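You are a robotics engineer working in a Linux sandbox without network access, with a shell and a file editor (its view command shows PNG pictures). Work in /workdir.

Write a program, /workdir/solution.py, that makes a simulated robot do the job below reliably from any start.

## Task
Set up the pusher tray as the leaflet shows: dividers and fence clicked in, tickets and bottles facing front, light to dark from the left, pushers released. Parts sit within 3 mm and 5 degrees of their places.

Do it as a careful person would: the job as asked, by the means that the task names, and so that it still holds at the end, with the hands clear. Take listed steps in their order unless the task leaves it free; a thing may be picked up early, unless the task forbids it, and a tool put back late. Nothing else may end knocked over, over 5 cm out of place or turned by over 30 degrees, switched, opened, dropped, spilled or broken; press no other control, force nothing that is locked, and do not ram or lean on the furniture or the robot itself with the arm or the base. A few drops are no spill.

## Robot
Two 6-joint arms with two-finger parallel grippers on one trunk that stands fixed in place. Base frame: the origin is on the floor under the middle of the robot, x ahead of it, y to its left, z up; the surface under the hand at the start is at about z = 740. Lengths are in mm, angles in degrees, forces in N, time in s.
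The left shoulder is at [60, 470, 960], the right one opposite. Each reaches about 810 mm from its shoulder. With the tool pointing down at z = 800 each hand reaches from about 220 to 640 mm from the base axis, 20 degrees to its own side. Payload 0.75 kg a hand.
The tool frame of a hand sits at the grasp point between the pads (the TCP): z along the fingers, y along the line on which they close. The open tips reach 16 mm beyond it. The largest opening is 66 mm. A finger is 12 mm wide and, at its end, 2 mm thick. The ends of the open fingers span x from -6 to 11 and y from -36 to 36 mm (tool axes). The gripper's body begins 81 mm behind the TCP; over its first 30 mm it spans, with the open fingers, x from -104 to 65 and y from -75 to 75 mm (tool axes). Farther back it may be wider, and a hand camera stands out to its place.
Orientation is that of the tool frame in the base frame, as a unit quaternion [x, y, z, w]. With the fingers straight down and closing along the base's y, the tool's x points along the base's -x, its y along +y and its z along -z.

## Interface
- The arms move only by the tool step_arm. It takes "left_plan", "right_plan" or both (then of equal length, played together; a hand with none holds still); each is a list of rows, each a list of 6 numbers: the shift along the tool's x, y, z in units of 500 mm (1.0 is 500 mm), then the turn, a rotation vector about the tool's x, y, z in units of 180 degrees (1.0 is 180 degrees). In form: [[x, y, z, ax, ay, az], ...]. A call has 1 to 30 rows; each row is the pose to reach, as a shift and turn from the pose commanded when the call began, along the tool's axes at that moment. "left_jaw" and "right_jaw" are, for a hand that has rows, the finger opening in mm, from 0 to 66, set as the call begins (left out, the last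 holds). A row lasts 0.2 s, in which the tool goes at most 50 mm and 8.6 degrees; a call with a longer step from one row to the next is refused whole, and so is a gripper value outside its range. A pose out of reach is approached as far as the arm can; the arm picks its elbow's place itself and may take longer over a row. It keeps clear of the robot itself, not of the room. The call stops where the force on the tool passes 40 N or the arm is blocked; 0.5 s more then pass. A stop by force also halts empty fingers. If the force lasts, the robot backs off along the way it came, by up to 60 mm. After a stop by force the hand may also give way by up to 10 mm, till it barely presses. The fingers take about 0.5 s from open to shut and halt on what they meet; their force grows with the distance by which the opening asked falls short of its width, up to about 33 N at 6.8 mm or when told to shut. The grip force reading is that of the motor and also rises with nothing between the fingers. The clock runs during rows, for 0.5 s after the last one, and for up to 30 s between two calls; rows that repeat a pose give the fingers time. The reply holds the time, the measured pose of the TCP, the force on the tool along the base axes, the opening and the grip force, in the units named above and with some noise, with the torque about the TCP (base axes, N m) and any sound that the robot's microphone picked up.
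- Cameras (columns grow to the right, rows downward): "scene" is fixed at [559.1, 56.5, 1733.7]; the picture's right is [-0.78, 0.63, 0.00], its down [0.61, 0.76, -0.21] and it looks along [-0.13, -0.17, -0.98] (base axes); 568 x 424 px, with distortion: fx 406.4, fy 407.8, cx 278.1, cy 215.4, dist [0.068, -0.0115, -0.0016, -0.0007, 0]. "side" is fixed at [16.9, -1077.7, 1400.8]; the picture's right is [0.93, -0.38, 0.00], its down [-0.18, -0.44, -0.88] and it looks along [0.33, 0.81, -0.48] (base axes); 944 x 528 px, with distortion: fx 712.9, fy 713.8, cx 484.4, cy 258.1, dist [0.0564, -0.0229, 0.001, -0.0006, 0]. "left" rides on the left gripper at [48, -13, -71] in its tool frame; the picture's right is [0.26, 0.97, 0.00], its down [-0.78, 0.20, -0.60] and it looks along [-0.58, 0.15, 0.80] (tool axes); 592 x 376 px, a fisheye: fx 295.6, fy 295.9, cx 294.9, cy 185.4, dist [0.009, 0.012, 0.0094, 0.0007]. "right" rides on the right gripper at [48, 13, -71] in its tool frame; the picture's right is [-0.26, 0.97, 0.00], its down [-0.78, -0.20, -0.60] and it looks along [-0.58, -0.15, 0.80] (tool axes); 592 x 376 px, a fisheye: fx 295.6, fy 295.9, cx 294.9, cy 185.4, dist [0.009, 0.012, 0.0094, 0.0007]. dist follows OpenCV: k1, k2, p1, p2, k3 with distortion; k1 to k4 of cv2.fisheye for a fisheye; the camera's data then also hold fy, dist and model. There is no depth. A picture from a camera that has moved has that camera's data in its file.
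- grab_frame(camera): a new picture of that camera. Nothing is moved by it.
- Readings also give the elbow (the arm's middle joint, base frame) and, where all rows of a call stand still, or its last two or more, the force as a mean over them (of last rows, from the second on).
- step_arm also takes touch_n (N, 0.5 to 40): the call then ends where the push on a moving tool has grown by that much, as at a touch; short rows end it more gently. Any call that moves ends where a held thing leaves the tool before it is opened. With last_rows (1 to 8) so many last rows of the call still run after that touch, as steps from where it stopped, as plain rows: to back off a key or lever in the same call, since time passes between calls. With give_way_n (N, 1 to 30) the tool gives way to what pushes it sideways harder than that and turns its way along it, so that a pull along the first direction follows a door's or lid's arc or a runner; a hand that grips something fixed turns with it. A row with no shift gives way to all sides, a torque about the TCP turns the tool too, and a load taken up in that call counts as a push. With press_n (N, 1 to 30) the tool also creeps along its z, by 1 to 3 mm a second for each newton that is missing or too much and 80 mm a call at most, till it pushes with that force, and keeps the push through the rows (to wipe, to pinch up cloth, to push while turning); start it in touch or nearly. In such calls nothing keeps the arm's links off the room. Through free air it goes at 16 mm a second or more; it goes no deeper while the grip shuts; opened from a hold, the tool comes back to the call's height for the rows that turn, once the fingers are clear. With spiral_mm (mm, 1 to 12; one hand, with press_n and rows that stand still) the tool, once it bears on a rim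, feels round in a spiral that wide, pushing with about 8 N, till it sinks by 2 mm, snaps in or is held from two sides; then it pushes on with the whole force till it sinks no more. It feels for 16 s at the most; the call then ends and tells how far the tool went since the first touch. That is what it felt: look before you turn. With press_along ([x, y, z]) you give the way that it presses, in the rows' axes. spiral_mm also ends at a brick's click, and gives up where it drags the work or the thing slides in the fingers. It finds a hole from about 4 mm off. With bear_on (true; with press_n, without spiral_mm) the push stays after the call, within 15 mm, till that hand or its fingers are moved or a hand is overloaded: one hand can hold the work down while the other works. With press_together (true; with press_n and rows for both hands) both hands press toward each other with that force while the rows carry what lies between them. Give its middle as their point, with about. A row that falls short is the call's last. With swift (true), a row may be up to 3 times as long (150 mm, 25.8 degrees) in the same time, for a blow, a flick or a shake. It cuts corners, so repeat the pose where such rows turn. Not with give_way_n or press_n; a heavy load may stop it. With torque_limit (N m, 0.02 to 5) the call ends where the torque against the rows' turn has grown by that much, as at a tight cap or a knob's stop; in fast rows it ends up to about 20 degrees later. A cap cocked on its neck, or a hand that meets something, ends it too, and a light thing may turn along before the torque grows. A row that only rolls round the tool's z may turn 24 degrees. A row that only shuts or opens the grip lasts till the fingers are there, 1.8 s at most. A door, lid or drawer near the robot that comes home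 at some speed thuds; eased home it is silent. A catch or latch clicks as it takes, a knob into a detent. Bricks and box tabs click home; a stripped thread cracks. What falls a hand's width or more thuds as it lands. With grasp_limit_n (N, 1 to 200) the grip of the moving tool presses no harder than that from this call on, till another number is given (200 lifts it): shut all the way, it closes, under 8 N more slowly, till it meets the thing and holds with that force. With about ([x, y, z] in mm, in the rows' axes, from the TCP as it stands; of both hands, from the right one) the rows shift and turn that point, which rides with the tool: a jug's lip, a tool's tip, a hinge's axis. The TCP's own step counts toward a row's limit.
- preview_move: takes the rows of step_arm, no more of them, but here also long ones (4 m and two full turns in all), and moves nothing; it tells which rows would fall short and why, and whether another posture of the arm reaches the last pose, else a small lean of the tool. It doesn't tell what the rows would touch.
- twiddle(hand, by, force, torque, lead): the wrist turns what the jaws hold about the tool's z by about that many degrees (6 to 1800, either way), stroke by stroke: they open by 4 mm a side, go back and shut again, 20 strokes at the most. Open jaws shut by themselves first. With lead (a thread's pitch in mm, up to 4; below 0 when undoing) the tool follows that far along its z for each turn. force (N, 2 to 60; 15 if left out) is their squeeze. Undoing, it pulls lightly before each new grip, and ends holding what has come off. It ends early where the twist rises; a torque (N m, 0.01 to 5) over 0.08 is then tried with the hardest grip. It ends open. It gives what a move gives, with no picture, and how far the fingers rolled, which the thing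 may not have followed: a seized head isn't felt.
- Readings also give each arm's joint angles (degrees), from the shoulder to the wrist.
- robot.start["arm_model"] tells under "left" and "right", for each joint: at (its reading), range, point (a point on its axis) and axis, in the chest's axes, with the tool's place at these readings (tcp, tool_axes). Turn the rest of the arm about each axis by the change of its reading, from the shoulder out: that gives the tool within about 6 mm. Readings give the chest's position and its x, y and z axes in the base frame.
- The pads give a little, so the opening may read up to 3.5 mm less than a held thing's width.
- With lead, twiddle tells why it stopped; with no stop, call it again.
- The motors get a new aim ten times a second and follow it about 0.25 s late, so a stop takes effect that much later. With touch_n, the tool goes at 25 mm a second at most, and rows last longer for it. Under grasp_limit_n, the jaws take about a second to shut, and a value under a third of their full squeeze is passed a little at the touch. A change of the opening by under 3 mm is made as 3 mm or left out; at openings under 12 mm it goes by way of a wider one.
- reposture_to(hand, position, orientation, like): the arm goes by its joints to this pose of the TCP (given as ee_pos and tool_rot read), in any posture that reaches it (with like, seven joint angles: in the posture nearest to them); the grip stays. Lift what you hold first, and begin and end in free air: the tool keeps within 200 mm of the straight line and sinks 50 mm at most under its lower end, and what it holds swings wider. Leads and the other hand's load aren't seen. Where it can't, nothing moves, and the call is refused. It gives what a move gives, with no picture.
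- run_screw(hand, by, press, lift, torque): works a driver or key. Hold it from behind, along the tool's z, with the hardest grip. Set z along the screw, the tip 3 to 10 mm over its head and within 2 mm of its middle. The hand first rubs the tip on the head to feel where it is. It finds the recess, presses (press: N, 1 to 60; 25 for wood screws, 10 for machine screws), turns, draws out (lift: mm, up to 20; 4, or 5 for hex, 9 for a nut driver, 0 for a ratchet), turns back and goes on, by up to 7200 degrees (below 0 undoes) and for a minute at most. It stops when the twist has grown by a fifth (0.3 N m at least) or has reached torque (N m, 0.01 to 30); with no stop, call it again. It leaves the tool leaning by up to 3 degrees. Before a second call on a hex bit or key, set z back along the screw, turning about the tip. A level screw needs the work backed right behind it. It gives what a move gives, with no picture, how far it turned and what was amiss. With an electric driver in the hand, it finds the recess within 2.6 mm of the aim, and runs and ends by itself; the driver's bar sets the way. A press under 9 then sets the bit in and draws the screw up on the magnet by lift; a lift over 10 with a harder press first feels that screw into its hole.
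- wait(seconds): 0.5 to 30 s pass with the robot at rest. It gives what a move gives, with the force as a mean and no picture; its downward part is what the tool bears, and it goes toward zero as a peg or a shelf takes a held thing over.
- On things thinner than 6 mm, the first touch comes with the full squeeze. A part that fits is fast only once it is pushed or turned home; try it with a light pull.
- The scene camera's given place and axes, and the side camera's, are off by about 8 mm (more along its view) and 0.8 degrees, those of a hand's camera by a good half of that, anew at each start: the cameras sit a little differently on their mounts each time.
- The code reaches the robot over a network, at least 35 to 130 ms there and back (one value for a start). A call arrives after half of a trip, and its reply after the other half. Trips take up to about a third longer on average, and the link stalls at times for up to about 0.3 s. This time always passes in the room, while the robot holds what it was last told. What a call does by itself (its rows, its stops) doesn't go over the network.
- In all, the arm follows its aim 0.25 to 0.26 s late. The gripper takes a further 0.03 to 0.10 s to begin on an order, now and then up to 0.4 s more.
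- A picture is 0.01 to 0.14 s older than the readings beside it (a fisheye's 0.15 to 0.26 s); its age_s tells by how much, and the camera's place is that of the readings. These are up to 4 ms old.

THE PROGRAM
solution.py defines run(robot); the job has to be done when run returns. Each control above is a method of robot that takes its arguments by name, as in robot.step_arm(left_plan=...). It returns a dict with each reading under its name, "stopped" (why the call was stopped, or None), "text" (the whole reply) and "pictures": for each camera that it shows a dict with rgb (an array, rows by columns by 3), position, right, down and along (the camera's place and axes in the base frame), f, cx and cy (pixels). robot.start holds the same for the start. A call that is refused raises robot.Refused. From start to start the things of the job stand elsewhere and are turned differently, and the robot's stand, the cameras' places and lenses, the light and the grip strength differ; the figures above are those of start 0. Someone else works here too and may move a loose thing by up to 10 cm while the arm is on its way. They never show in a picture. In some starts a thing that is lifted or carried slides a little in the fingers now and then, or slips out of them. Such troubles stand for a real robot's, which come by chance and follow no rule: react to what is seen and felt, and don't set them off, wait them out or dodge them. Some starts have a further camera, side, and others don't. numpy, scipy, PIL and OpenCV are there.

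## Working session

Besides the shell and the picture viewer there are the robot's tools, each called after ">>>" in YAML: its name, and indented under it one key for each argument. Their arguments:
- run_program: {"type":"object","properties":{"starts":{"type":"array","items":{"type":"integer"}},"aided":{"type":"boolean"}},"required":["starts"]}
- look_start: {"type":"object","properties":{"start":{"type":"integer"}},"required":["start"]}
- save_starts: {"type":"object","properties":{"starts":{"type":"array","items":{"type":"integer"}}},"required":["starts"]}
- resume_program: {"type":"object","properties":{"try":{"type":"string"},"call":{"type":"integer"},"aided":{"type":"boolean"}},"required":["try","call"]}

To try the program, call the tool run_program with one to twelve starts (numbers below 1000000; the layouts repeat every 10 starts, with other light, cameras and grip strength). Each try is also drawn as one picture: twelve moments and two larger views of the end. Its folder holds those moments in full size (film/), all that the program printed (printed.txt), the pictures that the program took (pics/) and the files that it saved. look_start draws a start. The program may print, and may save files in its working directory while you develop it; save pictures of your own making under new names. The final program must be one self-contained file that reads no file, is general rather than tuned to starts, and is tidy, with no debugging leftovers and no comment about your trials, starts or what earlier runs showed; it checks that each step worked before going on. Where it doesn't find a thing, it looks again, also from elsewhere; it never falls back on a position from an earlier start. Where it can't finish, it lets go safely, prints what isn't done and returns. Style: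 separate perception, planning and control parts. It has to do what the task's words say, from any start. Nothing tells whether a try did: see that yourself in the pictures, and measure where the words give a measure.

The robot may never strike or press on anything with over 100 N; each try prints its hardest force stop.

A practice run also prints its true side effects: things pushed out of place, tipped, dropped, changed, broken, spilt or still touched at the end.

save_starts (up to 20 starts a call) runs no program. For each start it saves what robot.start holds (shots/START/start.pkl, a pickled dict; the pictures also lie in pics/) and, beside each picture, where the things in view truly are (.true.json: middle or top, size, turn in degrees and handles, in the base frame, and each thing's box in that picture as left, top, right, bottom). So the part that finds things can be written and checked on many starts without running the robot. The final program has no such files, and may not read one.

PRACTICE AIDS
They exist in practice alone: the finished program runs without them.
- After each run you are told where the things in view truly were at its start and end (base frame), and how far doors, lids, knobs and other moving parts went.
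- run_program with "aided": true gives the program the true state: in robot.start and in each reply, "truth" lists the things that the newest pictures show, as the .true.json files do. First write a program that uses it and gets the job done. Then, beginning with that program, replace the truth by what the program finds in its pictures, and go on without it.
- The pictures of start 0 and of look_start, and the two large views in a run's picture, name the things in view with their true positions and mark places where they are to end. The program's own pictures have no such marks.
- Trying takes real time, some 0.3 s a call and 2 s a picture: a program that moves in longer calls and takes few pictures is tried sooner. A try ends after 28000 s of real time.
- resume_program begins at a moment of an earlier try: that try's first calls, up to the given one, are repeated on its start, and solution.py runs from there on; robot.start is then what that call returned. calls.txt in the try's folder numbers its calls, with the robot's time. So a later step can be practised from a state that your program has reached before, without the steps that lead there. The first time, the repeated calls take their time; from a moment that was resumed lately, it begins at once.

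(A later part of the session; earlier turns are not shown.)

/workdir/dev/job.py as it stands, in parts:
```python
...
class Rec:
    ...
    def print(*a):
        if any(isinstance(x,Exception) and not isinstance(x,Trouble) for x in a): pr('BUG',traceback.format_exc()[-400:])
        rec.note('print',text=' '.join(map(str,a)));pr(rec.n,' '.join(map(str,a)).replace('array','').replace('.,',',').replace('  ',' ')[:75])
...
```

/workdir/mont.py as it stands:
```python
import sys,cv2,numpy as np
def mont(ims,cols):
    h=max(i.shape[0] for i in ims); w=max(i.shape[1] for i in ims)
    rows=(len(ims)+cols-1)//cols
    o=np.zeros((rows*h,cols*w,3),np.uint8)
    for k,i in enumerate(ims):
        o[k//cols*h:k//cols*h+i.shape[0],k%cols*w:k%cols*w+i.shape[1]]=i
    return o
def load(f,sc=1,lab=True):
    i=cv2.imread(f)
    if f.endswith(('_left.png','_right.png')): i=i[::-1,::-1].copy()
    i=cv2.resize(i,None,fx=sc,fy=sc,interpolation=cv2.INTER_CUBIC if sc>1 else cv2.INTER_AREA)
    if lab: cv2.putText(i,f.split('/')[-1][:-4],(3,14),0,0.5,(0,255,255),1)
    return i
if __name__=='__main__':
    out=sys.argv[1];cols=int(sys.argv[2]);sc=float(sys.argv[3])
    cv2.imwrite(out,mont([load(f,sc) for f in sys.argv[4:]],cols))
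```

View /workdir/v/a.png

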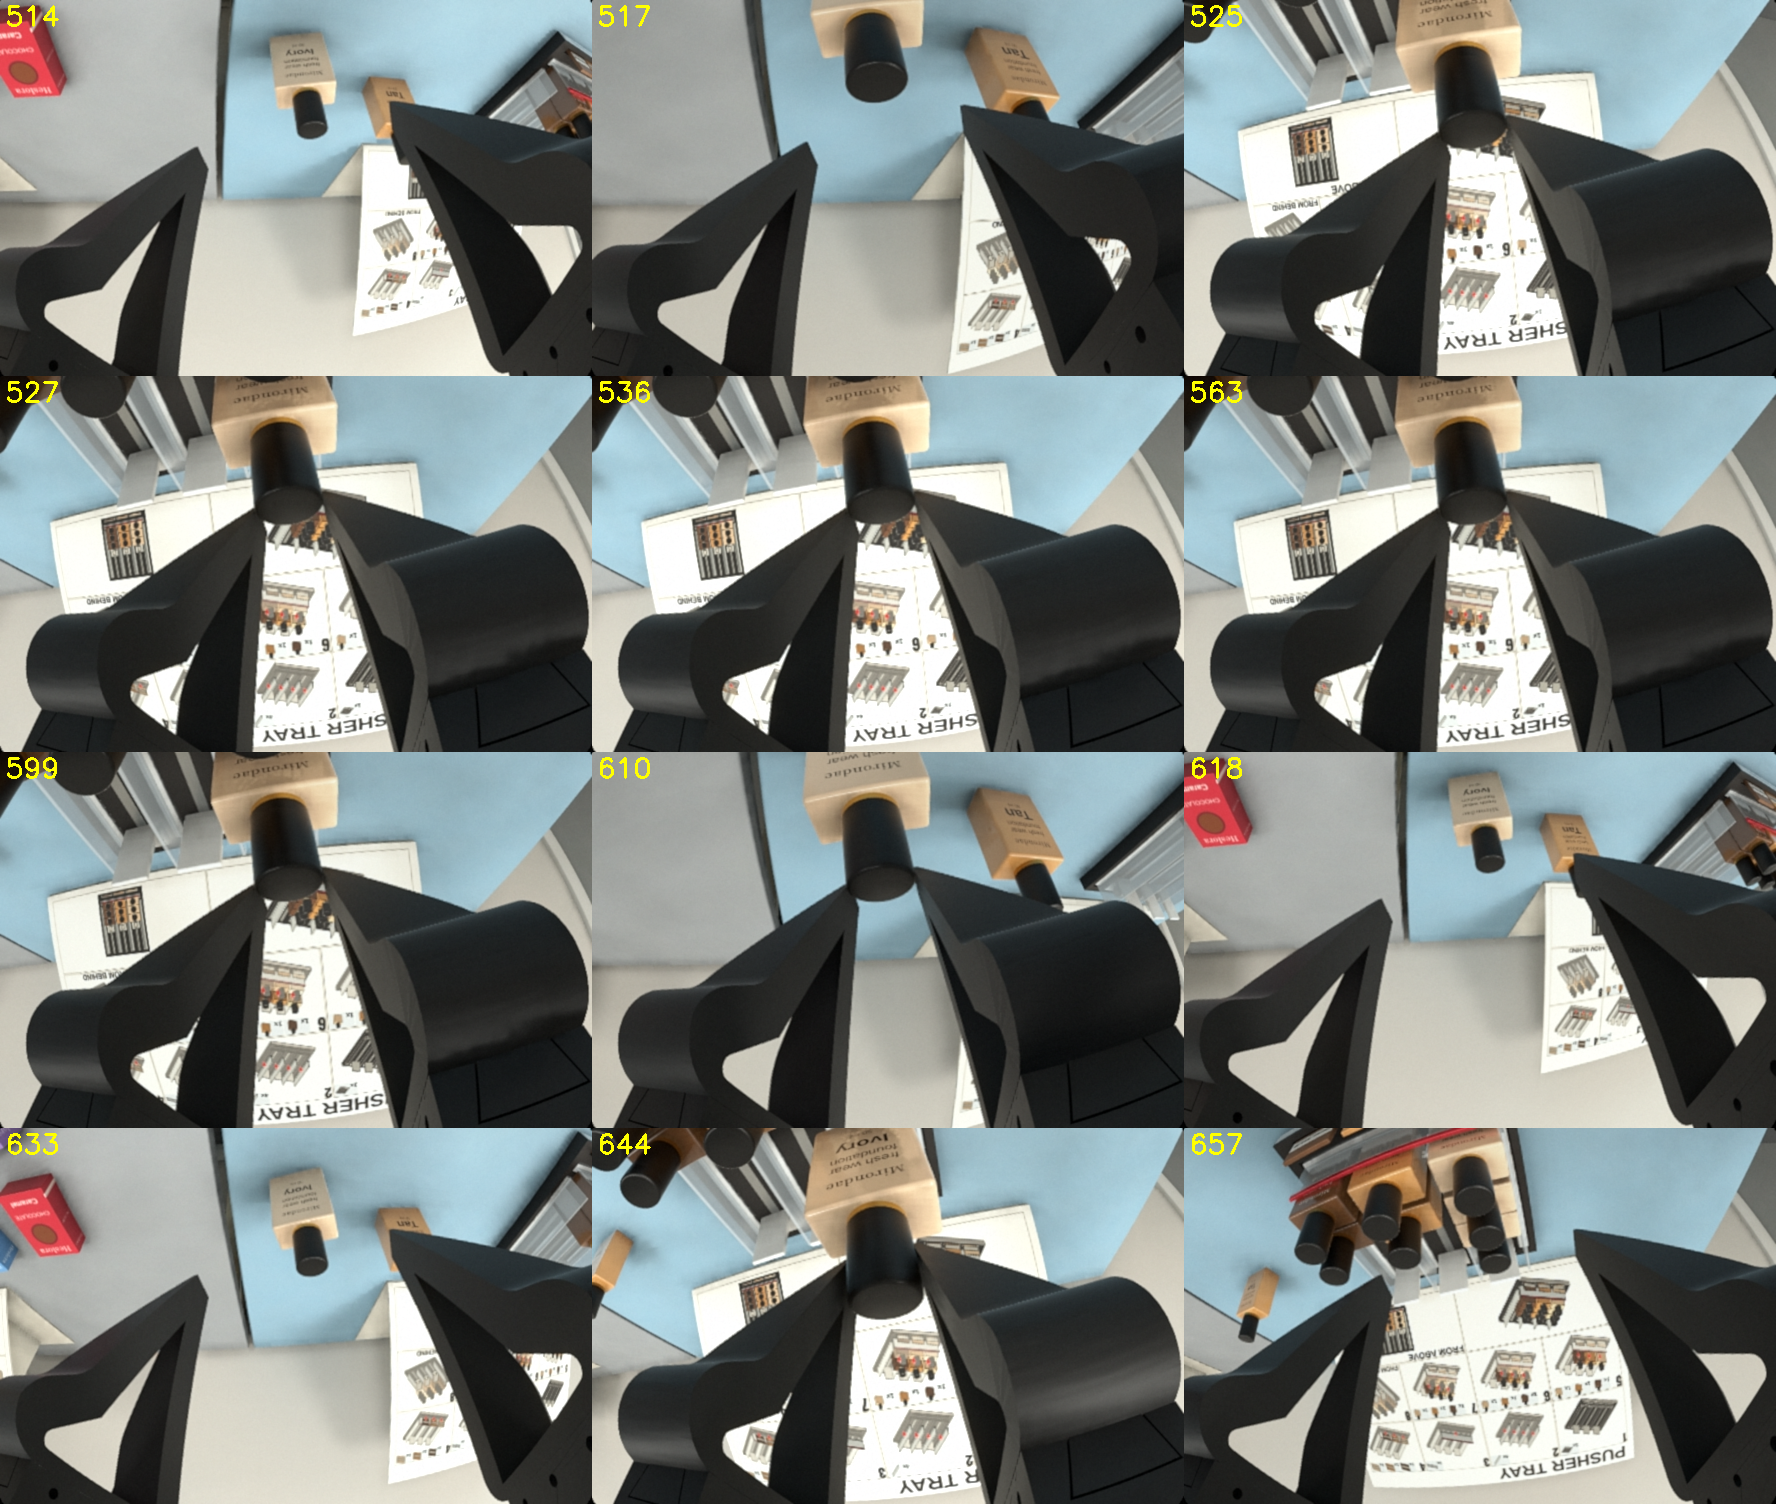

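>>> run_program:
  starts: [77310,77321,77332,77343,77354,77365,77376,77387,77398,77409,431,867]

```text
start 77310: the program ran to its end; ended at 989 s after 614 calls; force stops 0; side effects: none; picture: runs/031_start77310/film.png
truly, at the start (base frame, mm): pusher tray middle [392.0, -78.0, 749.0], turned -89.0 degrees; ivory price ticket middle [304.0, 185.0, 766.0], turned -102.0 degrees; flat ivory foundation bottle middle [321.0, -239.0, 787.0], turned -73.0 degrees; flat ivory foundation bottle middle [421.0, -391.0, 787.0], turned -77.0 degrees; flat ivory foundation bottle middle [468.0, -303.0, 787.0], turned -112.0 degrees; tan price ticket middle [290.0, 117.0, 766.0], turned -102.0 degrees; flat tan foundation bottle middle [315.0, -303.0, 787.0], turned -100.0 degrees; flat tan foundation bottle middle [377.0, -241.0, 787.0], turned -86.0 degrees; flat tan foundation bottle middle [591.0, -313.0, 787.0], turned -78.0 degrees; cocoa price ticket middle [319.0, 254.0, 766.0], turned -102.0 degrees; flat cocoa foundation bottle middle [332.0, -377.0, 787.0], turned -74.0 degrees; flat cocoa foundation bottle middle [380.0, -310.0, 787.0], turned -77.0 degrees; flat cocoa foundation bottle middle [554.0, -189.0, 787.0], turned -91.0 degrees; lane divider middle [514.0, 277.0, 759.0], turned -67.0 degrees; lane divider middle [507.0, 207.0, 759.0], turned -84.0 degrees; lane divider middle [492.0, 149.0, 759.0], turned -95.0 degrees
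truly, at the end (base frame, mm): pusher tray middle [392.0, -78.0, 749.0], turned -89.0 degrees; ivory price ticket middle [293.0, -28.0, 767.0], turned -89.0 degrees; flat ivory foundation bottle middle [329.0, -28.0, 805.0], turned -89.0 degrees; flat ivory foundation bottle middle [381.0, -27.0, 805.0], turned -89.0 degrees; flat ivory foundation bottle middle [355.0, -27.0, 805.0], turned -89.0 degrees; tan price ticket middle [293.0, -79.0, 767.0], turned -89.0 degrees; flat tan foundation bottle middle [356.0, -78.0, 805.0], turned -89.0 degrees; flat tan foundation bottle middle [330.0, -80.0, 805.0], turned -89.0 degrees; flat tan foundation bottle middle [382.0, -80.0, 805.0], turned -89.0 degrees; cocoa price ticket middle [294.0, -131.0, 767.0], turned -89.0 degrees; flat cocoa foundation bottle middle [382.0, -131.0, 805.0], turned -89.0 degrees; flat cocoa foundation bottle middle [330.0, -133.0, 805.0], turned -89.0 degrees; flat cocoa foundation bottle middle [356.0, -132.0, 805.0], turned -89.0 degrees; lane divider middle [408.0, 0.0, 771.0], turned -89.0 degrees; lane divider middle [409.0, -52.0, 771.0], turned -89.0 degrees; lane divider middle [410.0, -104.0, 771.0], turned -89.0 degrees

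start 77321: the program ran to its end; ended at 1194 s after 733 calls; force stops 0; side effects: none; picture: runs/031_start77321/film.png
truly, at the start (base frame, mm): pusher tray middle [400.0, -94.0, 749.0], turned -91.0 degrees; ivory price ticket middle [275.0, 124.0, 766.0], turned -89.0 degrees; flat ivory foundation bottle middle [328.0, -238.0, 787.0], turned -90.0 degrees; flat ivory foundation bottle middle [414.0, -375.0, 787.0], turned -122.0 degrees; flat ivory foundation bottle middle [469.0, -305.0, 787.0], turned -82.0 degrees; tan price ticket middle [276.0, 54.0, 766.0], turned -89.0 degrees; flat tan foundation bottle middle [270.0, -233.0, 787.0], turned -82.0 degrees; flat tan foundation bottle middle [401.0, -229.0, 787.0], turned -79.0 degrees; flat tan foundation bottle middle [514.0, -396.0, 787.0], turned -90.0 degrees; cocoa price ticket middle [274.0, 194.0, 766.0], turned -89.0 degrees; flat cocoa foundation bottle middle [326.0, -333.0, 787.0], turned -106.0 degrees; flat cocoa foundation bottle middle [385.0, -299.0, 787.0], turned -80.0 degrees; flat cocoa foundation bottle middle [518.0, -233.0, 787.0], turned -83.0 degrees; lane divider middle [542.0, 259.0, 759.0], turned -88.0 degrees; lane divider middle [597.0, 192.0, 759.0], turned -96.0 degrees; lane divider middle [547.0, 145.0, 759.0], turned -92.0 degrees
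truly, at the end (base frame, mm): pusher tray middle [400.0, -94.0, 749.0], turned -91.0 degrees; ivory price ticket middle [302.0, -40.0, 767.0], turned -91.0 degrees; flat ivory foundation bottle middle [339.0, -42.0, 805.0], turned -91.0 degrees; flat ivory foundation bottle middle [391.0, -40.0, 805.0], turned -91.0 degrees; flat ivory foundation bottle middle [365.0, -42.0, 805.0], turned -91.0 degrees; tan price ticket middle [301.0, -92.0, 767.0], turned -91.0 degrees; flat tan foundation bottle middle [364.0, -92.0, 805.0], turned -91.0 degrees; flat tan foundation bottle middle [338.0, -93.0, 805.0], turned -91.0 degrees; flat tan foundation bottle middle [390.0, -95.0, 805.0], turned -91.0 degrees; cocoa price ticket middle [300.0, -145.0, 767.0], turned -91.0 degrees; flat cocoa foundation bottle middle [388.0, -147.0, 805.0], turned -91.0 degrees; flat cocoa foundation bottle middle [337.0, -145.0, 805.0], turned -91.0 degrees; flat cocoa foundation bottle middle [363.0, -146.0, 805.0], turned -91.0 degrees; lane divider middle [418.0, -16.0, 771.0], turned -91.0 degrees; lane divider middle [418.0, -68.0, 771.0], turned -91.0 degrees; lane divider middle [417.0, -120.0, 771.0], turned -91.0 degrees
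Trouble: the right arm was stopped: stopped in row 6 (right hand): the held thing left the tool; the commanded pose is now the measured one

start 77332: the program ran to its end; ended at 1039 s after 638 calls; force stops 0; side effects: none; picture: runs/031_start77332/film.png
truly, at the start (base frame, mm): pusher tray middle [441.0, -39.0, 749.0], turned -89.0 degrees; ivory price ticket middle [284.0, 122.0, 766.0], turned -87.0 degrees; flat ivory foundation bottle middle [343.0, -189.0, 787.0], turned -115.0 degrees; flat ivory foundation bottle middle [439.0, -403.0, 787.0], turned -74.0 degrees; flat ivory foundation bottle middle [597.0, -312.0, 787.0], turned -103.0 degrees; tan price ticket middle [287.0, 53.0, 766.0], turned -87.0 degrees; flat tan foundation bottle middle [306.0, -275.0, 787.0], turned -59.0 degrees; flat tan foundation bottle middle [402.0, -215.0, 787.0], turned -75.0 degrees; flat tan foundation bottle middle [476.0, -296.0, 787.0], turned -86.0 degrees; cocoa price ticket middle [281.0, 192.0, 766.0], turned -87.0 degrees; flat cocoa foundation bottle middle [281.0, -351.0, 787.0], turned -104.0 degrees; flat cocoa foundation bottle middle [400.0, -312.0, 787.0], turned -92.0 degrees; flat cocoa foundation bottle middle [529.0, -194.0, 787.0], turned -99.0 degrees; lane divider middle [516.0, 264.0, 759.0], turned -77.0 degrees; lane divider middle [560.0, 188.0, 759.0], turned -93.0 degrees; lane divider middle [496.0, 140.0, 759.0], turned -86.0 degrees
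truly, at the end (base frame, mm): pusher tray middle [440.0, -39.0, 749.0], turned -89.0 degrees; ivory price ticket middle [341.0, 11.0, 767.0], turned -89.0 degrees; flat ivory foundation bottle middle [377.0, 12.0, 805.0], turned -89.0 degrees; flat ivory foundation bottle middle [429.0, 14.0, 805.0], turned -89.0 degrees; flat ivory foundation bottle middle [403.0, 13.0, 805.0], turned -89.0 degrees; tan price ticket middle [341.0, -40.0, 767.0], turned -89.0 degrees; flat tan foundation bottle middle [404.0, -40.0, 805.0], turned -89.0 degrees; flat tan foundation bottle middle [378.0, -41.0, 805.0], turned -89.0 degrees; flat tan foundation bottle middle [430.0, -37.0, 805.0], turned -89.0 degrees; cocoa price ticket middle [342.0, -92.0, 767.0], turned -89.0 degrees; flat cocoa foundation bottle middle [431.0, -91.0, 805.0], turned -89.0 degrees; flat cocoa foundation bottle middle [405.0, -92.0, 805.0], turned -89.0 degrees; flat cocoa foundation bottle middle [379.0, -91.0, 805.0], turned -89.0 degrees; lane divider middle [456.0, 40.0, 771.0], turned -89.0 degrees; lane divider middle [457.0, -12.0, 771.0], turned -90.0 degrees; lane divider middle [458.0, -64.0, 771.0], turned -89.0 degrees

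start 77343: the program ran to its end; ended at 1001 s after 607 calls; force stops 0; side effects: none; picture: runs/031_start77343/film.png
truly, at the start (base frame, mm): pusher tray middle [394.0, -65.0, 749.0], turned -100.0 degrees; ivory price ticket middle [291.0, 188.0, 766.0], turned -102.0 degrees; flat ivory foundation bottle middle [347.0, -225.0, 787.0], turned -86.0 degrees; flat ivory foundation bottle middle [443.0, -378.0, 787.0], turned -77.0 degrees; flat ivory foundation bottle middle [473.0, -309.0, 787.0], turned -88.0 degrees; tan price ticket middle [276.0, 120.0, 766.0], turned -102.0 degrees; flat tan foundation bottle middle [325.0, -305.0, 787.0], turned -84.0 degrees; flat tan foundation bottle middle [432.0, -238.0, 787.0], turned -86.0 degrees; flat tan foundation bottle middle [585.0, -370.0, 787.0], turned -76.0 degrees; cocoa price ticket middle [305.0, 257.0, 766.0], turned -102.0 degrees; flat cocoa foundation bottle middle [281.0, -333.0, 787.0], turned -90.0 degrees; flat cocoa foundation bottle middle [373.0, -350.0, 787.0], turned -96.0 degrees; flat cocoa foundation bottle middle [516.0, -225.0, 787.0], turned -78.0 degrees; lane divider middle [427.0, 309.0, 759.0], turned -89.0 degrees; lane divider middle [504.0, 236.0, 759.0], turned -99.0 degrees; lane divider middle [494.0, 154.0, 759.0], turned -89.0 degrees
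truly, at the end (base frame, mm): pusher tray middle [394.0, -65.0, 749.0], turned -100.0 degrees; ivory price ticket middle [306.0, 3.0, 767.0], turned -100.0 degrees; flat ivory foundation bottle middle [341.0, -4.0, 805.0], turned -100.0 degrees; flat ivory foundation bottle middle [393.0, -12.0, 805.0], turned -100.0 degrees; flat ivory foundation bottle middle [367.0, -8.0, 805.0], turned -100.0 degrees; tan price ticket middle [297.0, -47.0, 767.0], turned -100.0 degrees; flat tan foundation bottle middle [358.0, -58.0, 805.0], turned -100.0 degrees; flat tan foundation bottle middle [332.0, -56.0, 805.0], turned -100.0 degrees; flat tan foundation bottle middle [384.0, -64.0, 805.0], turned -100.0 degrees; cocoa price ticket middle [287.0, -98.0, 767.0], turned -100.0 degrees; flat cocoa foundation bottle middle [349.0, -110.0, 805.0], turned -100.0 degrees; flat cocoa foundation bottle middle [375.0, -116.0, 805.0], turned -100.0 degrees; flat cocoa foundation bottle middle [324.0, -107.0, 805.0], turned -100.0 degrees; lane divider middle [425.0, 8.0, 771.0], turned -100.0 degrees; lane divider middle [416.0, -43.0, 771.0], turned -100.0 degrees; lane divider middle [406.0, -94.0, 771.0], turned -100.0 degrees

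start 77354: the program ran to its end; ended at 1072 s after 660 calls; force stops 0; side effects: none; picture: runs/031_start77354/film.png
truly, at the start (base frame, mm): pusher tray middle [384.0, -68.0, 749.0], turned -79.0 degrees; ivory price ticket middle [301.0, 195.0, 766.0], turned -107.0 degrees; flat ivory foundation bottle middle [347.0, -238.0, 787.0], turned -78.0 degrees; flat ivory foundation bottle middle [422.0, -378.0, 787.0], turned -70.0 degrees; flat ivory foundation bottle middle [503.0, -308.0, 787.0], turned -68.0 degrees; tan price ticket middle [280.0, 129.0, 766.0], turned -107.0 degrees; flat tan foundation bottle middle [321.0, -319.0, 787.0], turned -89.0 degrees; flat tan foundation bottle middle [446.0, -242.0, 787.0], turned -71.0 degrees; flat tan foundation bottle middle [541.0, -413.0, 787.0], turned -75.0 degrees; cocoa price ticket middle [321.0, 262.0, 766.0], turned -107.0 degrees; flat cocoa foundation bottle middle [289.0, -403.0, 787.0], turned -110.0 degrees; flat cocoa foundation bottle middle [383.0, -307.0, 787.0], turned -81.0 degrees; flat cocoa foundation bottle middle [508.0, -244.0, 787.0], turned -93.0 degrees; lane divider middle [552.0, 285.0, 759.0], turned -101.0 degrees; lane divider middle [569.0, 211.0, 759.0], turned -73.0 degrees; lane divider middle [522.0, 138.0, 759.0], turned -87.0 degrees
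truly, at the end (base frame, mm): pusher tray middle [384.0, -68.0, 749.0], turned -79.0 degrees; ivory price ticket middle [277.0, -35.0, 767.0], turned -79.0 degrees; flat ivory foundation bottle middle [313.0, -28.0, 805.0], turned -79.0 degrees; flat ivory foundation bottle middle [364.0, -19.0, 805.0], turned -79.0 degrees; flat ivory foundation bottle middle [338.0, -23.0, 805.0], turned -79.0 degrees; tan price ticket middle [287.0, -86.0, 767.0], turned -79.0 degrees; flat tan foundation bottle middle [348.0, -76.0, 805.0], turned -79.0 degrees; flat tan foundation bottle middle [323.0, -79.0, 805.0], turned -79.0 degrees; flat tan foundation bottle middle [373.0, -69.0, 805.0], turned -79.0 degrees; cocoa price ticket middle [296.0, -137.0, 767.0], turned -79.0 degrees; flat cocoa foundation bottle middle [384.0, -122.0, 805.0], turned -79.0 degrees; flat cocoa foundation bottle middle [333.0, -132.0, 805.0], turned -79.0 degrees; flat cocoa foundation bottle middle [358.0, -126.0, 805.0], turned -79.0 degrees; lane divider middle [386.0, 12.0, 771.0], turned -79.0 degrees; lane divider middle [396.0, -39.0, 771.0], turned -79.0 degrees; lane divider middle [405.0, -90.0, 771.0], turned -79.0 degrees

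start 77365: the program ran to its end; ended at 1427 s after 829 calls; force stops 0; side effects: none; picture: runs/031_start77365/film.png
truly, at the start (base frame, mm): pusher tray middle [406.0, -64.0, 749.0], turned -82.0 degrees; ivory price ticket middle [316.0, 162.0, 766.0], turned -97.0 degrees; flat ivory foundation bottle middle [333.0, -217.0, 787.0], turned -59.0 degrees; flat ivory foundation bottle middle [435.0, -412.0, 787.0], turned -80.0 degrees; flat ivory foundation bottle middle [473.0, -318.0, 787.0], turned -81.0 degrees; tan price ticket middle [308.0, 93.0, 766.0], turned -97.0 degrees; flat tan foundation bottle middle [347.0, -315.0, 787.0], turned -121.0 degrees; flat tan foundation bottle middle [430.0, -217.0, 787.0], turned -91.0 degrees; flat tan foundation bottle middle [494.0, -390.0, 787.0], turned -73.0 degrees; cocoa price ticket middle [324.0, 232.0, 766.0], turned -97.0 degrees; flat cocoa foundation bottle middle [276.0, -282.0, 787.0], turned -82.0 degrees; flat cocoa foundation bottle middle [408.0, -342.0, 787.0], turned -80.0 degrees; flat cocoa foundation bottle middle [484.0, -213.0, 787.0], turned -92.0 degrees; lane divider middle [561.0, 278.0, 759.0], turned -67.0 degrees; lane divider middle [542.0, 199.0, 759.0], turned -91.0 degrees; lane divider middle [540.0, 149.0, 759.0], turned -89.0 degrees
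truly, at the end (base frame, mm): pusher tray middle [406.0, -64.0, 749.0], turned -82.0 degrees; ivory price ticket middle [301.0, -26.0, 767.0], turned -82.0 degrees; flat ivory foundation bottle middle [337.0, -22.0, 805.0], turned -82.0 degrees; flat ivory foundation bottle middle [389.0, -15.0, 805.0], turned -82.0 degrees; flat ivory foundation bottle middle [363.0, -18.0, 805.0], turned -82.0 degrees; tan price ticket middle [308.0, -78.0, 767.0], turned -82.0 degrees; flat tan foundation bottle middle [370.0, -69.0, 805.0], turned -82.0 degrees; flat tan foundation bottle middle [345.0, -74.0, 805.0], turned -82.0 degrees; flat tan foundation bottle middle [396.0, -66.0, 805.0], turned -82.0 degrees; cocoa price ticket middle [316.0, -130.0, 767.0], turned -82.0 degrees; flat cocoa foundation bottle middle [377.0, -120.0, 805.0], turned -82.0 degrees; flat cocoa foundation bottle middle [403.0, -118.0, 805.0], turned -82.0 degrees; flat cocoa foundation bottle middle [352.0, -125.0, 805.0], turned -82.0 degrees; lane divider middle [412.0, 16.0, 771.0], turned -82.0 degrees; lane divider middle [419.0, -36.0, 771.0], turned -82.0 degrees; lane divider middle [427.0, -87.0, 771.0], turned -82.0 degrees
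Trouble: the right arm was stopped: stopped in row 6 (right hand): the held thing left the tool; the commanded pose is now the measured one
Trouble: the cocoa bottle does not go in

start 77376: the program ran to its end; ended at 1640 s after 889 calls; force stops 0; side effects: none; picture: runs/031_start77376/film.png
truly, at the start (base frame, mm): pusher tray middle [372.0, -61.0, 749.0], turned -99.0 degrees; ivory price ticket middle [258.0, 217.0, 766.0], turned -89.0 degrees; flat ivory foundation bottle middle [343.0, -220.0, 787.0], turned -63.0 degrees; flat ivory foundation bottle middle [423.0, -405.0, 787.0], turned -73.0 degrees; flat ivory foundation bottle middle [574.0, -331.0, 787.0], turned -111.0 degrees; tan price ticket middle [259.0, 147.0, 766.0], turned -89.0 degrees; flat tan foundation bottle middle [277.0, -334.0, 787.0], turned -115.0 degrees; flat tan foundation bottle middle [438.0, -231.0, 787.0], turned -87.0 degrees; flat tan foundation bottle middle [513.0, -381.0, 787.0], turned -121.0 degrees; cocoa price ticket middle [257.0, 287.0, 766.0], turned -89.0 degrees; flat cocoa foundation bottle middle [298.0, -415.0, 787.0], turned -99.0 degrees; flat cocoa foundation bottle middle [357.0, -298.0, 787.0], turned -73.0 degrees; flat cocoa foundation bottle middle [526.0, -232.0, 787.0], turned -129.0 degrees; lane divider middle [594.0, 273.0, 759.0], turned -67.0 degrees; lane divider middle [545.0, 205.0, 759.0], turned -90.0 degrees; lane divider middle [468.0, 149.0, 759.0], turned -87.0 degrees
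truly, at the end (base frame, mm): pusher tray middle [372.0, -61.0, 749.0], turned -99.0 degrees; ivory price ticket middle [281.0, 5.0, 767.0], turned -99.0 degrees; flat ivory foundation bottle middle [318.0, 0.0, 805.0], turned -99.0 degrees; flat ivory foundation bottle middle [369.0, -7.0, 805.0], turned -99.0 degrees; flat ivory foundation bottle middle [343.0, -3.0, 805.0], turned -99.0 degrees; tan price ticket middle [273.0, -45.0, 767.0], turned -99.0 degrees; flat tan foundation bottle middle [336.0, -55.0, 805.0], turned -99.0 degrees; flat tan foundation bottle middle [310.0, -52.0, 805.0], turned -99.0 degrees; flat tan foundation bottle middle [361.0, -60.0, 805.0], turned -99.0 degrees; cocoa price ticket middle [266.0, -96.0, 767.0], turned -98.0 degrees; flat cocoa foundation bottle middle [353.0, -111.0, 805.0], turned -99.0 degrees; flat cocoa foundation bottle middle [302.0, -104.0, 805.0], turned -99.0 degrees; flat cocoa foundation bottle middle [328.0, -108.0, 805.0], turned -99.0 degrees; lane divider middle [400.0, 14.0, 771.0], turned -99.0 degrees; lane divider middle [392.0, -38.0, 771.0], turned -99.0 degrees; lane divider middle [384.0, -89.0, 771.0], turned -99.0 degrees
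Trouble: the divider does not go in
Trouble: the tan bottle is not where it was put
Trouble: the right arm was stopped: stopped in row 6 (right hand): the held thing left the tool; the commanded pose is now the measured one

start 77387: the program ran to its end; ended at 1085 s after 635 calls; force stops 0; side effects: none; picture: runs/031_start77387/film.png
truly, at the start (base frame, mm): pusher tray middle [469.0, -83.0, 749.0], turned -98.0 degrees; ivory price ticket middle [340.0, 211.0, 766.0], turned -80.0 degrees; flat ivory foundation bottle middle [301.0, -232.0, 787.0], turned -56.0 degrees; flat ivory foundation bottle middle [470.0, -401.0, 787.0], turned -74.0 degrees; flat ivory foundation bottle middle [564.0, -319.0, 787.0], turned -68.0 degrees; tan price ticket middle [352.0, 142.0, 766.0], turned -80.0 degrees; flat tan foundation bottle middle [367.0, -247.0, 787.0], turned -73.0 degrees; flat tan foundation bottle middle [445.0, -233.0, 787.0], turned -61.0 degrees; flat tan foundation bottle middle [558.0, -398.0, 787.0], turned -93.0 degrees; cocoa price ticket middle [328.0, 280.0, 766.0], turned -80.0 degrees; flat cocoa foundation bottle middle [360.0, -375.0, 787.0], turned -70.0 degrees; flat cocoa foundation bottle middle [491.0, -310.0, 787.0], turned -91.0 degrees; flat cocoa foundation bottle middle [501.0, -235.0, 787.0], turned -87.0 degrees; lane divider middle [564.0, 285.0, 759.0], turned -69.0 degrees; lane divider middle [573.0, 223.0, 759.0], turned -95.0 degrees; lane divider middle [504.0, 61.0, 759.0], turned -80.0 degrees
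truly, at the end (base frame, mm): pusher tray middle [469.0, -83.0, 749.0], turned -98.0 degrees; ivory price ticket middle [379.0, -18.0, 767.0], turned -98.0 degrees; flat ivory foundation bottle middle [414.0, -24.0, 805.0], turned -98.0 degrees; flat ivory foundation bottle middle [466.0, -31.0, 805.0], turned -98.0 degrees; flat ivory foundation bottle middle [440.0, -28.0, 805.0], turned -98.0 degrees; tan price ticket middle [371.0, -69.0, 767.0], turned -98.0 degrees; flat tan foundation bottle middle [433.0, -80.0, 805.0], turned -98.0 degrees; flat tan foundation bottle middle [407.0, -76.0, 805.0], turned -98.0 degrees; flat tan foundation bottle middle [459.0, -83.0, 805.0], turned -98.0 degrees; cocoa price ticket middle [363.0, -121.0, 767.0], turned -98.0 degrees; flat cocoa foundation bottle middle [451.0, -134.0, 805.0], turned -98.0 degrees; flat cocoa foundation bottle middle [426.0, -131.0, 805.0], turned -98.0 degrees; flat cocoa foundation bottle middle [400.0, -126.0, 805.0], turned -98.0 degrees; lane divider middle [497.0, -9.0, 771.0], turned -98.0 degrees; lane divider middle [490.0, -60.0, 771.0], turned -98.0 degrees; lane divider middle [475.0, -163.0, 771.0], turned -98.0 degrees

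start 77398: the program ran to its end; ended at 1240 s after 732 calls; force stops 0; side effects: none; picture: runs/031_start77398/film.png
truly, at the start (base frame, mm): pusher tray middle [447.0, -39.0, 749.0], turned -95.0 degrees; ivory price ticket middle [298.0, 194.0, 766.0], turned -83.0 degrees; flat ivory foundation bottle middle [345.0, -237.0, 787.0], turned -97.0 degrees; flat ivory foundation bottle middle [420.0, -399.0, 787.0], turned -93.0 degrees; flat ivory foundation bottle middle [549.0, -327.0, 787.0], turned -87.0 degrees; tan price ticket middle [307.0, 124.0, 766.0], turned -83.0 degrees; flat tan foundation bottle middle [282.0, -222.0, 787.0], turned -90.0 degrees; flat tan foundation bottle middle [405.0, -206.0, 787.0], turned -73.0 degrees; flat tan foundation bottle middle [472.0, -320.0, 787.0], turned -71.0 degrees; cocoa price ticket middle [290.0, 263.0, 766.0], turned -83.0 degrees; flat cocoa foundation bottle middle [302.0, -410.0, 787.0], turned -83.0 degrees; flat cocoa foundation bottle middle [341.0, -318.0, 787.0], turned -68.0 degrees; flat cocoa foundation bottle middle [464.0, -195.0, 787.0], turned -66.0 degrees; lane divider middle [480.0, 287.0, 759.0], turned -86.0 degrees; lane divider middle [537.0, 236.0, 759.0], turned -80.0 degrees; lane divider middle [476.0, 145.0, 759.0], turned -95.0 degrees
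truly, at the end (base frame, mm): pusher tray middle [447.0, -39.0, 749.0], turned -95.0 degrees; ivory price ticket middle [353.0, 22.0, 767.0], turned -95.0 degrees; flat ivory foundation bottle middle [389.0, 19.0, 805.0], turned -95.0 degrees; flat ivory foundation bottle middle [441.0, 14.0, 805.0], turned -95.0 degrees; flat ivory foundation bottle middle [415.0, 16.0, 805.0], turned -95.0 degrees; tan price ticket middle [348.0, -29.0, 767.0], turned -95.0 degrees; flat tan foundation bottle middle [410.0, -36.0, 805.0], turned -95.0 degrees; flat tan foundation bottle middle [385.0, -34.0, 805.0], turned -95.0 degrees; flat tan foundation bottle middle [436.0, -38.0, 805.0], turned -95.0 degrees; cocoa price ticket middle [343.0, -81.0, 767.0], turned -95.0 degrees; flat cocoa foundation bottle middle [432.0, -91.0, 805.0], turned -95.0 degrees; flat cocoa foundation bottle middle [406.0, -87.0, 805.0], turned -95.0 degrees; flat cocoa foundation bottle middle [380.0, -87.0, 805.0], turned -95.0 degrees; lane divider middle [471.0, 37.0, 771.0], turned -95.0 degrees; lane divider middle [466.0, -14.0, 771.0], turned -95.0 degrees; lane divider middle [461.0, -66.0, 771.0], turned -95.0 degrees
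Trouble: the right hand cannot reach [458. -93. 884.]

start 77409: the program ran to its end; ended at 1026 s after 635 calls; force stops 0; side effects: none; picture: runs/031_start77409/film.png
truly, at the start (base frame, mm): pusher tray middle [397.0, -43.0, 749.0], turned -89.0 degrees; ivory price ticket middle [301.0, 175.0, 766.0], turned -104.0 degrees; flat ivory foundation bottle middle [293.0, -212.0, 787.0], turned -87.0 degrees; flat ivory foundation bottle middle [408.0, -379.0, 787.0], turned -107.0 degrees; flat ivory foundation bottle middle [500.0, -312.0, 787.0], turned -115.0 degrees; tan price ticket middle [283.0, 107.0, 766.0], turned -104.0 degrees; flat tan foundation bottle middle [332.0, -314.0, 787.0], turned -102.0 degrees; flat tan foundation bottle middle [357.0, -209.0, 787.0], turned -87.0 degrees; flat tan foundation bottle middle [569.0, -364.0, 787.0], turned -73.0 degrees; cocoa price ticket middle [318.0, 243.0, 766.0], turned -104.0 degrees; flat cocoa foundation bottle middle [299.0, -408.0, 787.0], turned -115.0 degrees; flat cocoa foundation bottle middle [418.0, -186.0, 787.0], turned -104.0 degrees; flat cocoa foundation bottle middle [414.0, -266.0, 787.0], turned -105.0 degrees; lane divider middle [495.0, 308.0, 759.0], turned -97.0 degrees; lane divider middle [571.0, 232.0, 759.0], turned -63.0 degrees; lane divider middle [505.0, 155.0, 759.0], turned -90.0 degrees
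truly, at the end (base frame, mm): pusher tray middle [397.0, -43.0, 749.0], turned -89.0 degrees; ivory price ticket middle [297.0, 7.0, 767.0], turned -89.0 degrees; flat ivory foundation bottle middle [333.0, 8.0, 805.0], turned -89.0 degrees; flat ivory foundation bottle middle [385.0, 9.0, 805.0], turned -89.0 degrees; flat ivory foundation bottle middle [359.0, 9.0, 805.0], turned -89.0 degrees; tan price ticket middle [298.0, -43.0, 767.0], turned -89.0 degrees; flat tan foundation bottle middle [360.0, -43.0, 805.0], turned -89.0 degrees; flat tan foundation bottle middle [334.0, -44.0, 805.0], turned -89.0 degrees; flat tan foundation bottle middle [386.0, -44.0, 805.0], turned -89.0 degrees; cocoa price ticket middle [298.0, -96.0, 767.0], turned -89.0 degrees; flat cocoa foundation bottle middle [387.0, -96.0, 805.0], turned -89.0 degrees; flat cocoa foundation bottle middle [335.0, -96.0, 805.0], turned -89.0 degrees; flat cocoa foundation bottle middle [361.0, -96.0, 805.0], turned -89.0 degrees; lane divider middle [413.0, 35.0, 771.0], turned -89.0 degrees; lane divider middle [413.0, -17.0, 771.0], turned -89.0 degrees; lane divider middle [414.0, -69.0, 771.0], turned -89.0 degrees

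start 431: the program ran to its end; ended at 1106 s after 675 calls; force stops 0; side effects: none; picture: runs/031_start431/film.png
truly, at the start (base frame, mm): pusher tray middle [400.0, -94.0, 749.0], turned -91.0 degrees; ivory price ticket middle [275.0, 124.0, 766.0], turned -89.0 degrees; flat ivory foundation bottle middle [328.0, -238.0, 787.0], turned -90.0 degrees; flat ivory foundation bottle middle [414.0, -375.0, 787.0], turned -122.0 degrees; flat ivory foundation bottle middle [469.0, -305.0, 787.0], turned -82.0 degrees; tan price ticket middle [276.0, 54.0, 766.0], turned -89.0 degrees; flat tan foundation bottle middle [270.0, -233.0, 787.0], turned -82.0 degrees; flat tan foundation bottle middle [401.0, -229.0, 787.0], turned -79.0 degrees; flat tan foundation bottle middle [514.0, -396.0, 787.0], turned -90.0 degrees; cocoa price ticket middle [274.0, 194.0, 766.0], turned -89.0 degrees; flat cocoa foundation bottle middle [326.0, -333.0, 787.0], turned -106.0 degrees; flat cocoa foundation bottle middle [385.0, -299.0, 787.0], turned -80.0 degrees; flat cocoa foundation bottle middle [518.0, -233.0, 787.0], turned -83.0 degrees; lane divider middle [542.0, 259.0, 759.0], turned -88.0 degrees; lane divider middle [597.0, 192.0, 759.0], turned -96.0 degrees; lane divider middle [547.0, 145.0, 759.0], turned -92.0 degrees
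truly, at the end (base frame, mm): pusher tray middle [400.0, -94.0, 749.0], turned -91.0 degrees; ivory price ticket middle [301.0, -40.0, 767.0], turned -91.0 degrees; flat ivory foundation bottle middle [338.0, -41.0, 805.0], turned -91.0 degrees; flat ivory foundation bottle middle [390.0, -43.0, 805.0], turned -91.0 degrees; flat ivory foundation bottle middle [364.0, -42.0, 805.0], turned -91.0 degrees; tan price ticket middle [301.0, -92.0, 767.0], turned -91.0 degrees; flat tan foundation bottle middle [364.0, -94.0, 805.0], turned -91.0 degrees; flat tan foundation bottle middle [338.0, -94.0, 805.0], turned -91.0 degrees; flat tan foundation bottle middle [390.0, -94.0, 805.0], turned -91.0 degrees; cocoa price ticket middle [300.0, -145.0, 767.0], turned -91.0 degrees; flat cocoa foundation bottle middle [389.0, -146.0, 805.0], turned -91.0 degrees; flat cocoa foundation bottle middle [337.0, -146.0, 805.0], turned -91.0 degrees; flat cocoa foundation bottle middle [363.0, -146.0, 805.0], turned -91.0 degrees; lane divider middle [418.0, -16.0, 771.0], turned -91.0 degrees; lane divider middle [418.0, -68.0, 771.0], turned -91.0 degrees; lane divider middle [417.0, -120.0, 771.0], turned -91.0 degrees

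start 867: the program ran to its end; ended at 1024 s after 640 calls; force stops 0; side effects: none; picture: runs/031_start867/film.png
truly, at the start (base frame, mm): pusher tray middle [469.0, -83.0, 749.0], turned -98.0 degrees; ivory price ticket middle [340.0, 211.0, 766.0], turned -80.0 degrees; flat ivory foundation bottle middle [301.0, -232.0, 787.0], turned -56.0 degrees; flat ivory foundation bottle middle [470.0, -401.0, 787.0], turned -74.0 degrees; flat ivory foundation bottle middle [564.0, -319.0, 787.0], turned -68.0 degrees; tan price ticket middle [352.0, 142.0, 766.0], turned -80.0 degrees; flat tan foundation bottle middle [367.0, -247.0, 787.0], turned -73.0 degrees; flat tan foundation bottle middle [445.0, -233.0, 787.0], turned -61.0 degrees; flat tan foundation bottle middle [558.0, -398.0, 787.0], turned -93.0 degrees; cocoa price ticket middle [328.0, 280.0, 766.0], turned -80.0 degrees; flat cocoa foundation bottle middle [360.0, -375.0, 787.0], turned -70.0 degrees; flat cocoa foundation bottle middle [491.0, -310.0, 787.0], turned -91.0 degrees; flat cocoa foundation bottle middle [501.0, -235.0, 787.0], turned -87.0 degrees; lane divider middle [564.0, 285.0, 759.0], turned -69.0 degrees; lane divider middle [573.0, 223.0, 759.0], turned -95.0 degrees; lane divider middle [504.0, 61.0, 759.0], turned -80.0 degrees
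truly, at the end (base frame, mm): pusher tray middle [469.0, -84.0, 749.0], turned -98.0 degrees; ivory price ticket middle [379.0, -18.0, 767.0], turned -98.0 degrees; flat ivory foundation bottle middle [415.0, -23.0, 805.0], turned -98.0 degrees; flat ivory foundation bottle middle [466.0, -32.0, 805.0], turned -98.0 degrees; flat ivory foundation bottle middle [440.0, -27.0, 805.0], turned -98.0 degrees; tan price ticket middle [371.0, -70.0, 767.0], turned -98.0 degrees; flat tan foundation bottle middle [433.0, -80.0, 805.0], turned -98.0 degrees; flat tan foundation bottle middle [407.0, -74.0, 805.0], turned -98.0 degrees; flat tan foundation bottle middle [459.0, -82.0, 805.0], turned -98.0 degrees; cocoa price ticket middle [363.0, -121.0, 767.0], turned -98.0 degrees; flat cocoa foundation bottle middle [451.0, -134.0, 805.0], turned -98.0 degrees; flat cocoa foundation bottle middle [426.0, -131.0, 805.0], turned -98.0 degrees; flat cocoa foundation bottle middle [400.0, -127.0, 805.0], turned -98.0 degrees; lane divider middle [497.0, -9.0, 771.0], turned -98.0 degrees; lane divider middle [490.0, -60.0, 771.0], turned -98.0 degrees; lane divider middle [475.0, -163.0, 771.0], turned -98.0 degrees
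```

```bash
cd /workdir; cat dev/ends.py; cat > /tmp/chk.py <<'E'
import numpy as np
R={
77310:((392,-78,-89),[(293,-28),(329,-28),(381,-27),(355,-27),(293,-79),(356,-78),(330,-80),(382,-80),(294,-131),(382,-131),(330,-133),(356,-132),(408,0),(409,-52),(410,-104)]),
77321:((400,-94,-91),[(302,-40),(339,-42),(391,-40),(365,-42),(301,-92),(364,-92),(338,-93),(390,-95),(300,-145),(388,-147),(337,-145),(363,-146),(418,-16),(418,-68),(417,-120)]),
77332:((440,-39,-89),[(341,11),(377,12),(429,14),(403,13),(341,-40),(404,-40),(378,-41),(430,-37),(342,-92),(431,-91),(405,-92),(379,-91),(456,40),(457,-12),(458,-64)]),
77343:((394,-65,-100),[(306,3),(341,-4),(393,-12),(367,-8),(297,-47),(358,-58),(332,-56),(384,-64),(287,-98),(349,-110),(375,-116),(324,-107),(425,8),(416,-43),(406,-94)]),
77354:((384,-68,-79),[(277,-35),(313,-28),(364,-19),(338,-23),(287,-86),(348,-76),(323,-79),(373,-69),(296,-137),(384,-122),(333,-132),(358,-126),(386,12),(396,-39),(405,-90)]),
77365:((406,-64,-82),[(301,-26),(337,-22),(389,-15),(363,-18),(308,-78),(370,-69),(345,-74),(396,-66),(316,-130),(377,-120),(403,-118),(352,-125),(412,16),(419,-36),(427,-87)]),
77376:((372,-61,-99),[(281,5),(318,0),(369,-7),(343,-3),(273,-45),(336,-55),(310,-52),(361,-60),(266,-96),(353,-111),(302,-104),(328,-108),(400,14),(392,-38),(384,-89)]),
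77387:((469,-83,-98),[(379,-18),(414,-24),(466,-31),(440,-28),(371,-69),(433,-80),(407,-76),(459,-83),(363,-121),(451,-134),(426,-131),(400,-126),(497,-9),(490,-60),(475,-163)]),
77398:((447,-39,-95),[(353,22),(389,19),(441,14),(415,16),(348,-29),(410,-36),(385,-34),(436,-38),(343,-81),(432,-91),(406,-87),(380,-87),(471,37),(466,-14),(461,-66)]),
77409:((397,-43,-89),[(297,7),(333,8),(385,9),(359,9),(298,-43),(360,-43),(334,-44),(386,-44),(298,-96),(387,-96),(335,-96),(361,-96),(413,35),(413,-17),(414,-69)]),
431:((400,-94,-91),[(301,-40),(338,-41),(390,-43),(364,-42),(301,-92),(364,-94),(338,-94),(390,-94),(300,-145),(389,-146),(337,-146),(363,-146),(418,-16),(418,-68),(417,-120)]),
867:((469,-84,-98),[(379,-18),(415,-23),(466,-32),(440,-27),(371,-70),(433,-80),(407,-74),(459,-82),(363,-121),(451,-134),(426,-131),(400,-127),(497,-9),(490,-60),(475,-163)]),
}
for s,((x,y,a),P) in R.items():
    a=np.radians(a+90); M=np.array([[np.cos(a),np.sin(a)],[-np.sin(a),np.cos(a)]])
    Q=(np.array(P)-(x,y))@M.T; e=[]
    for i,q in enumerate(Q):
        if i<12:
            ly=52*(1-i//4); xs=[-98.7] if i%4==0 else [-62.4,-36.4,-10.4]; ys=[ly]
        else: xs=[17.3]; ys=[78,26,-26,-78]
        e.append(min(np.hypot(q[0]-u,q[1]-v) for u in xs for v in ys))
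    print(s,'worst %.1f'%max(e), int(np.argmax(e)))
E
python3 /tmp/chk.py; python3 dev/ends.py 031
```

```text
import sys,glob,os,cv2;sys.path.insert(0,'/workdir')
from mont import mont
ims=[]
for r in sorted(glob.glob(f'/workdir/runs/{sys.argv[1]}_*')):
    fs=sorted(glob.glob(r+'/pics/*.png'),key=lambda f:int(os.path.basename(f).split('_')[0]))
    im=cv2.imread(fs[int(sys.argv[2]) if len(sys.argv)>2 else -4])[::-1,::-1][40:330,120:480].copy();cv2.putText(im,r.split('start')[1],(3,14),0,.5,(0,255,255),1);ims.append(im)
cv2.imwrite('/workdir/v/a.png',mont(ims,5))
77310 worst 2.0 10
77321 worst 1.9 2
77332 worst 2.2 7
77343 worst 1.9 6
77354 worst 1.4 8
77365 worst 1.5 6
77376 worst 1.8 0
77387 worst 2.1 5
77398 worst 1.7 11
77409 worst 1.8 4
431 worst 1.3 2
867 worst 1.3 6
```

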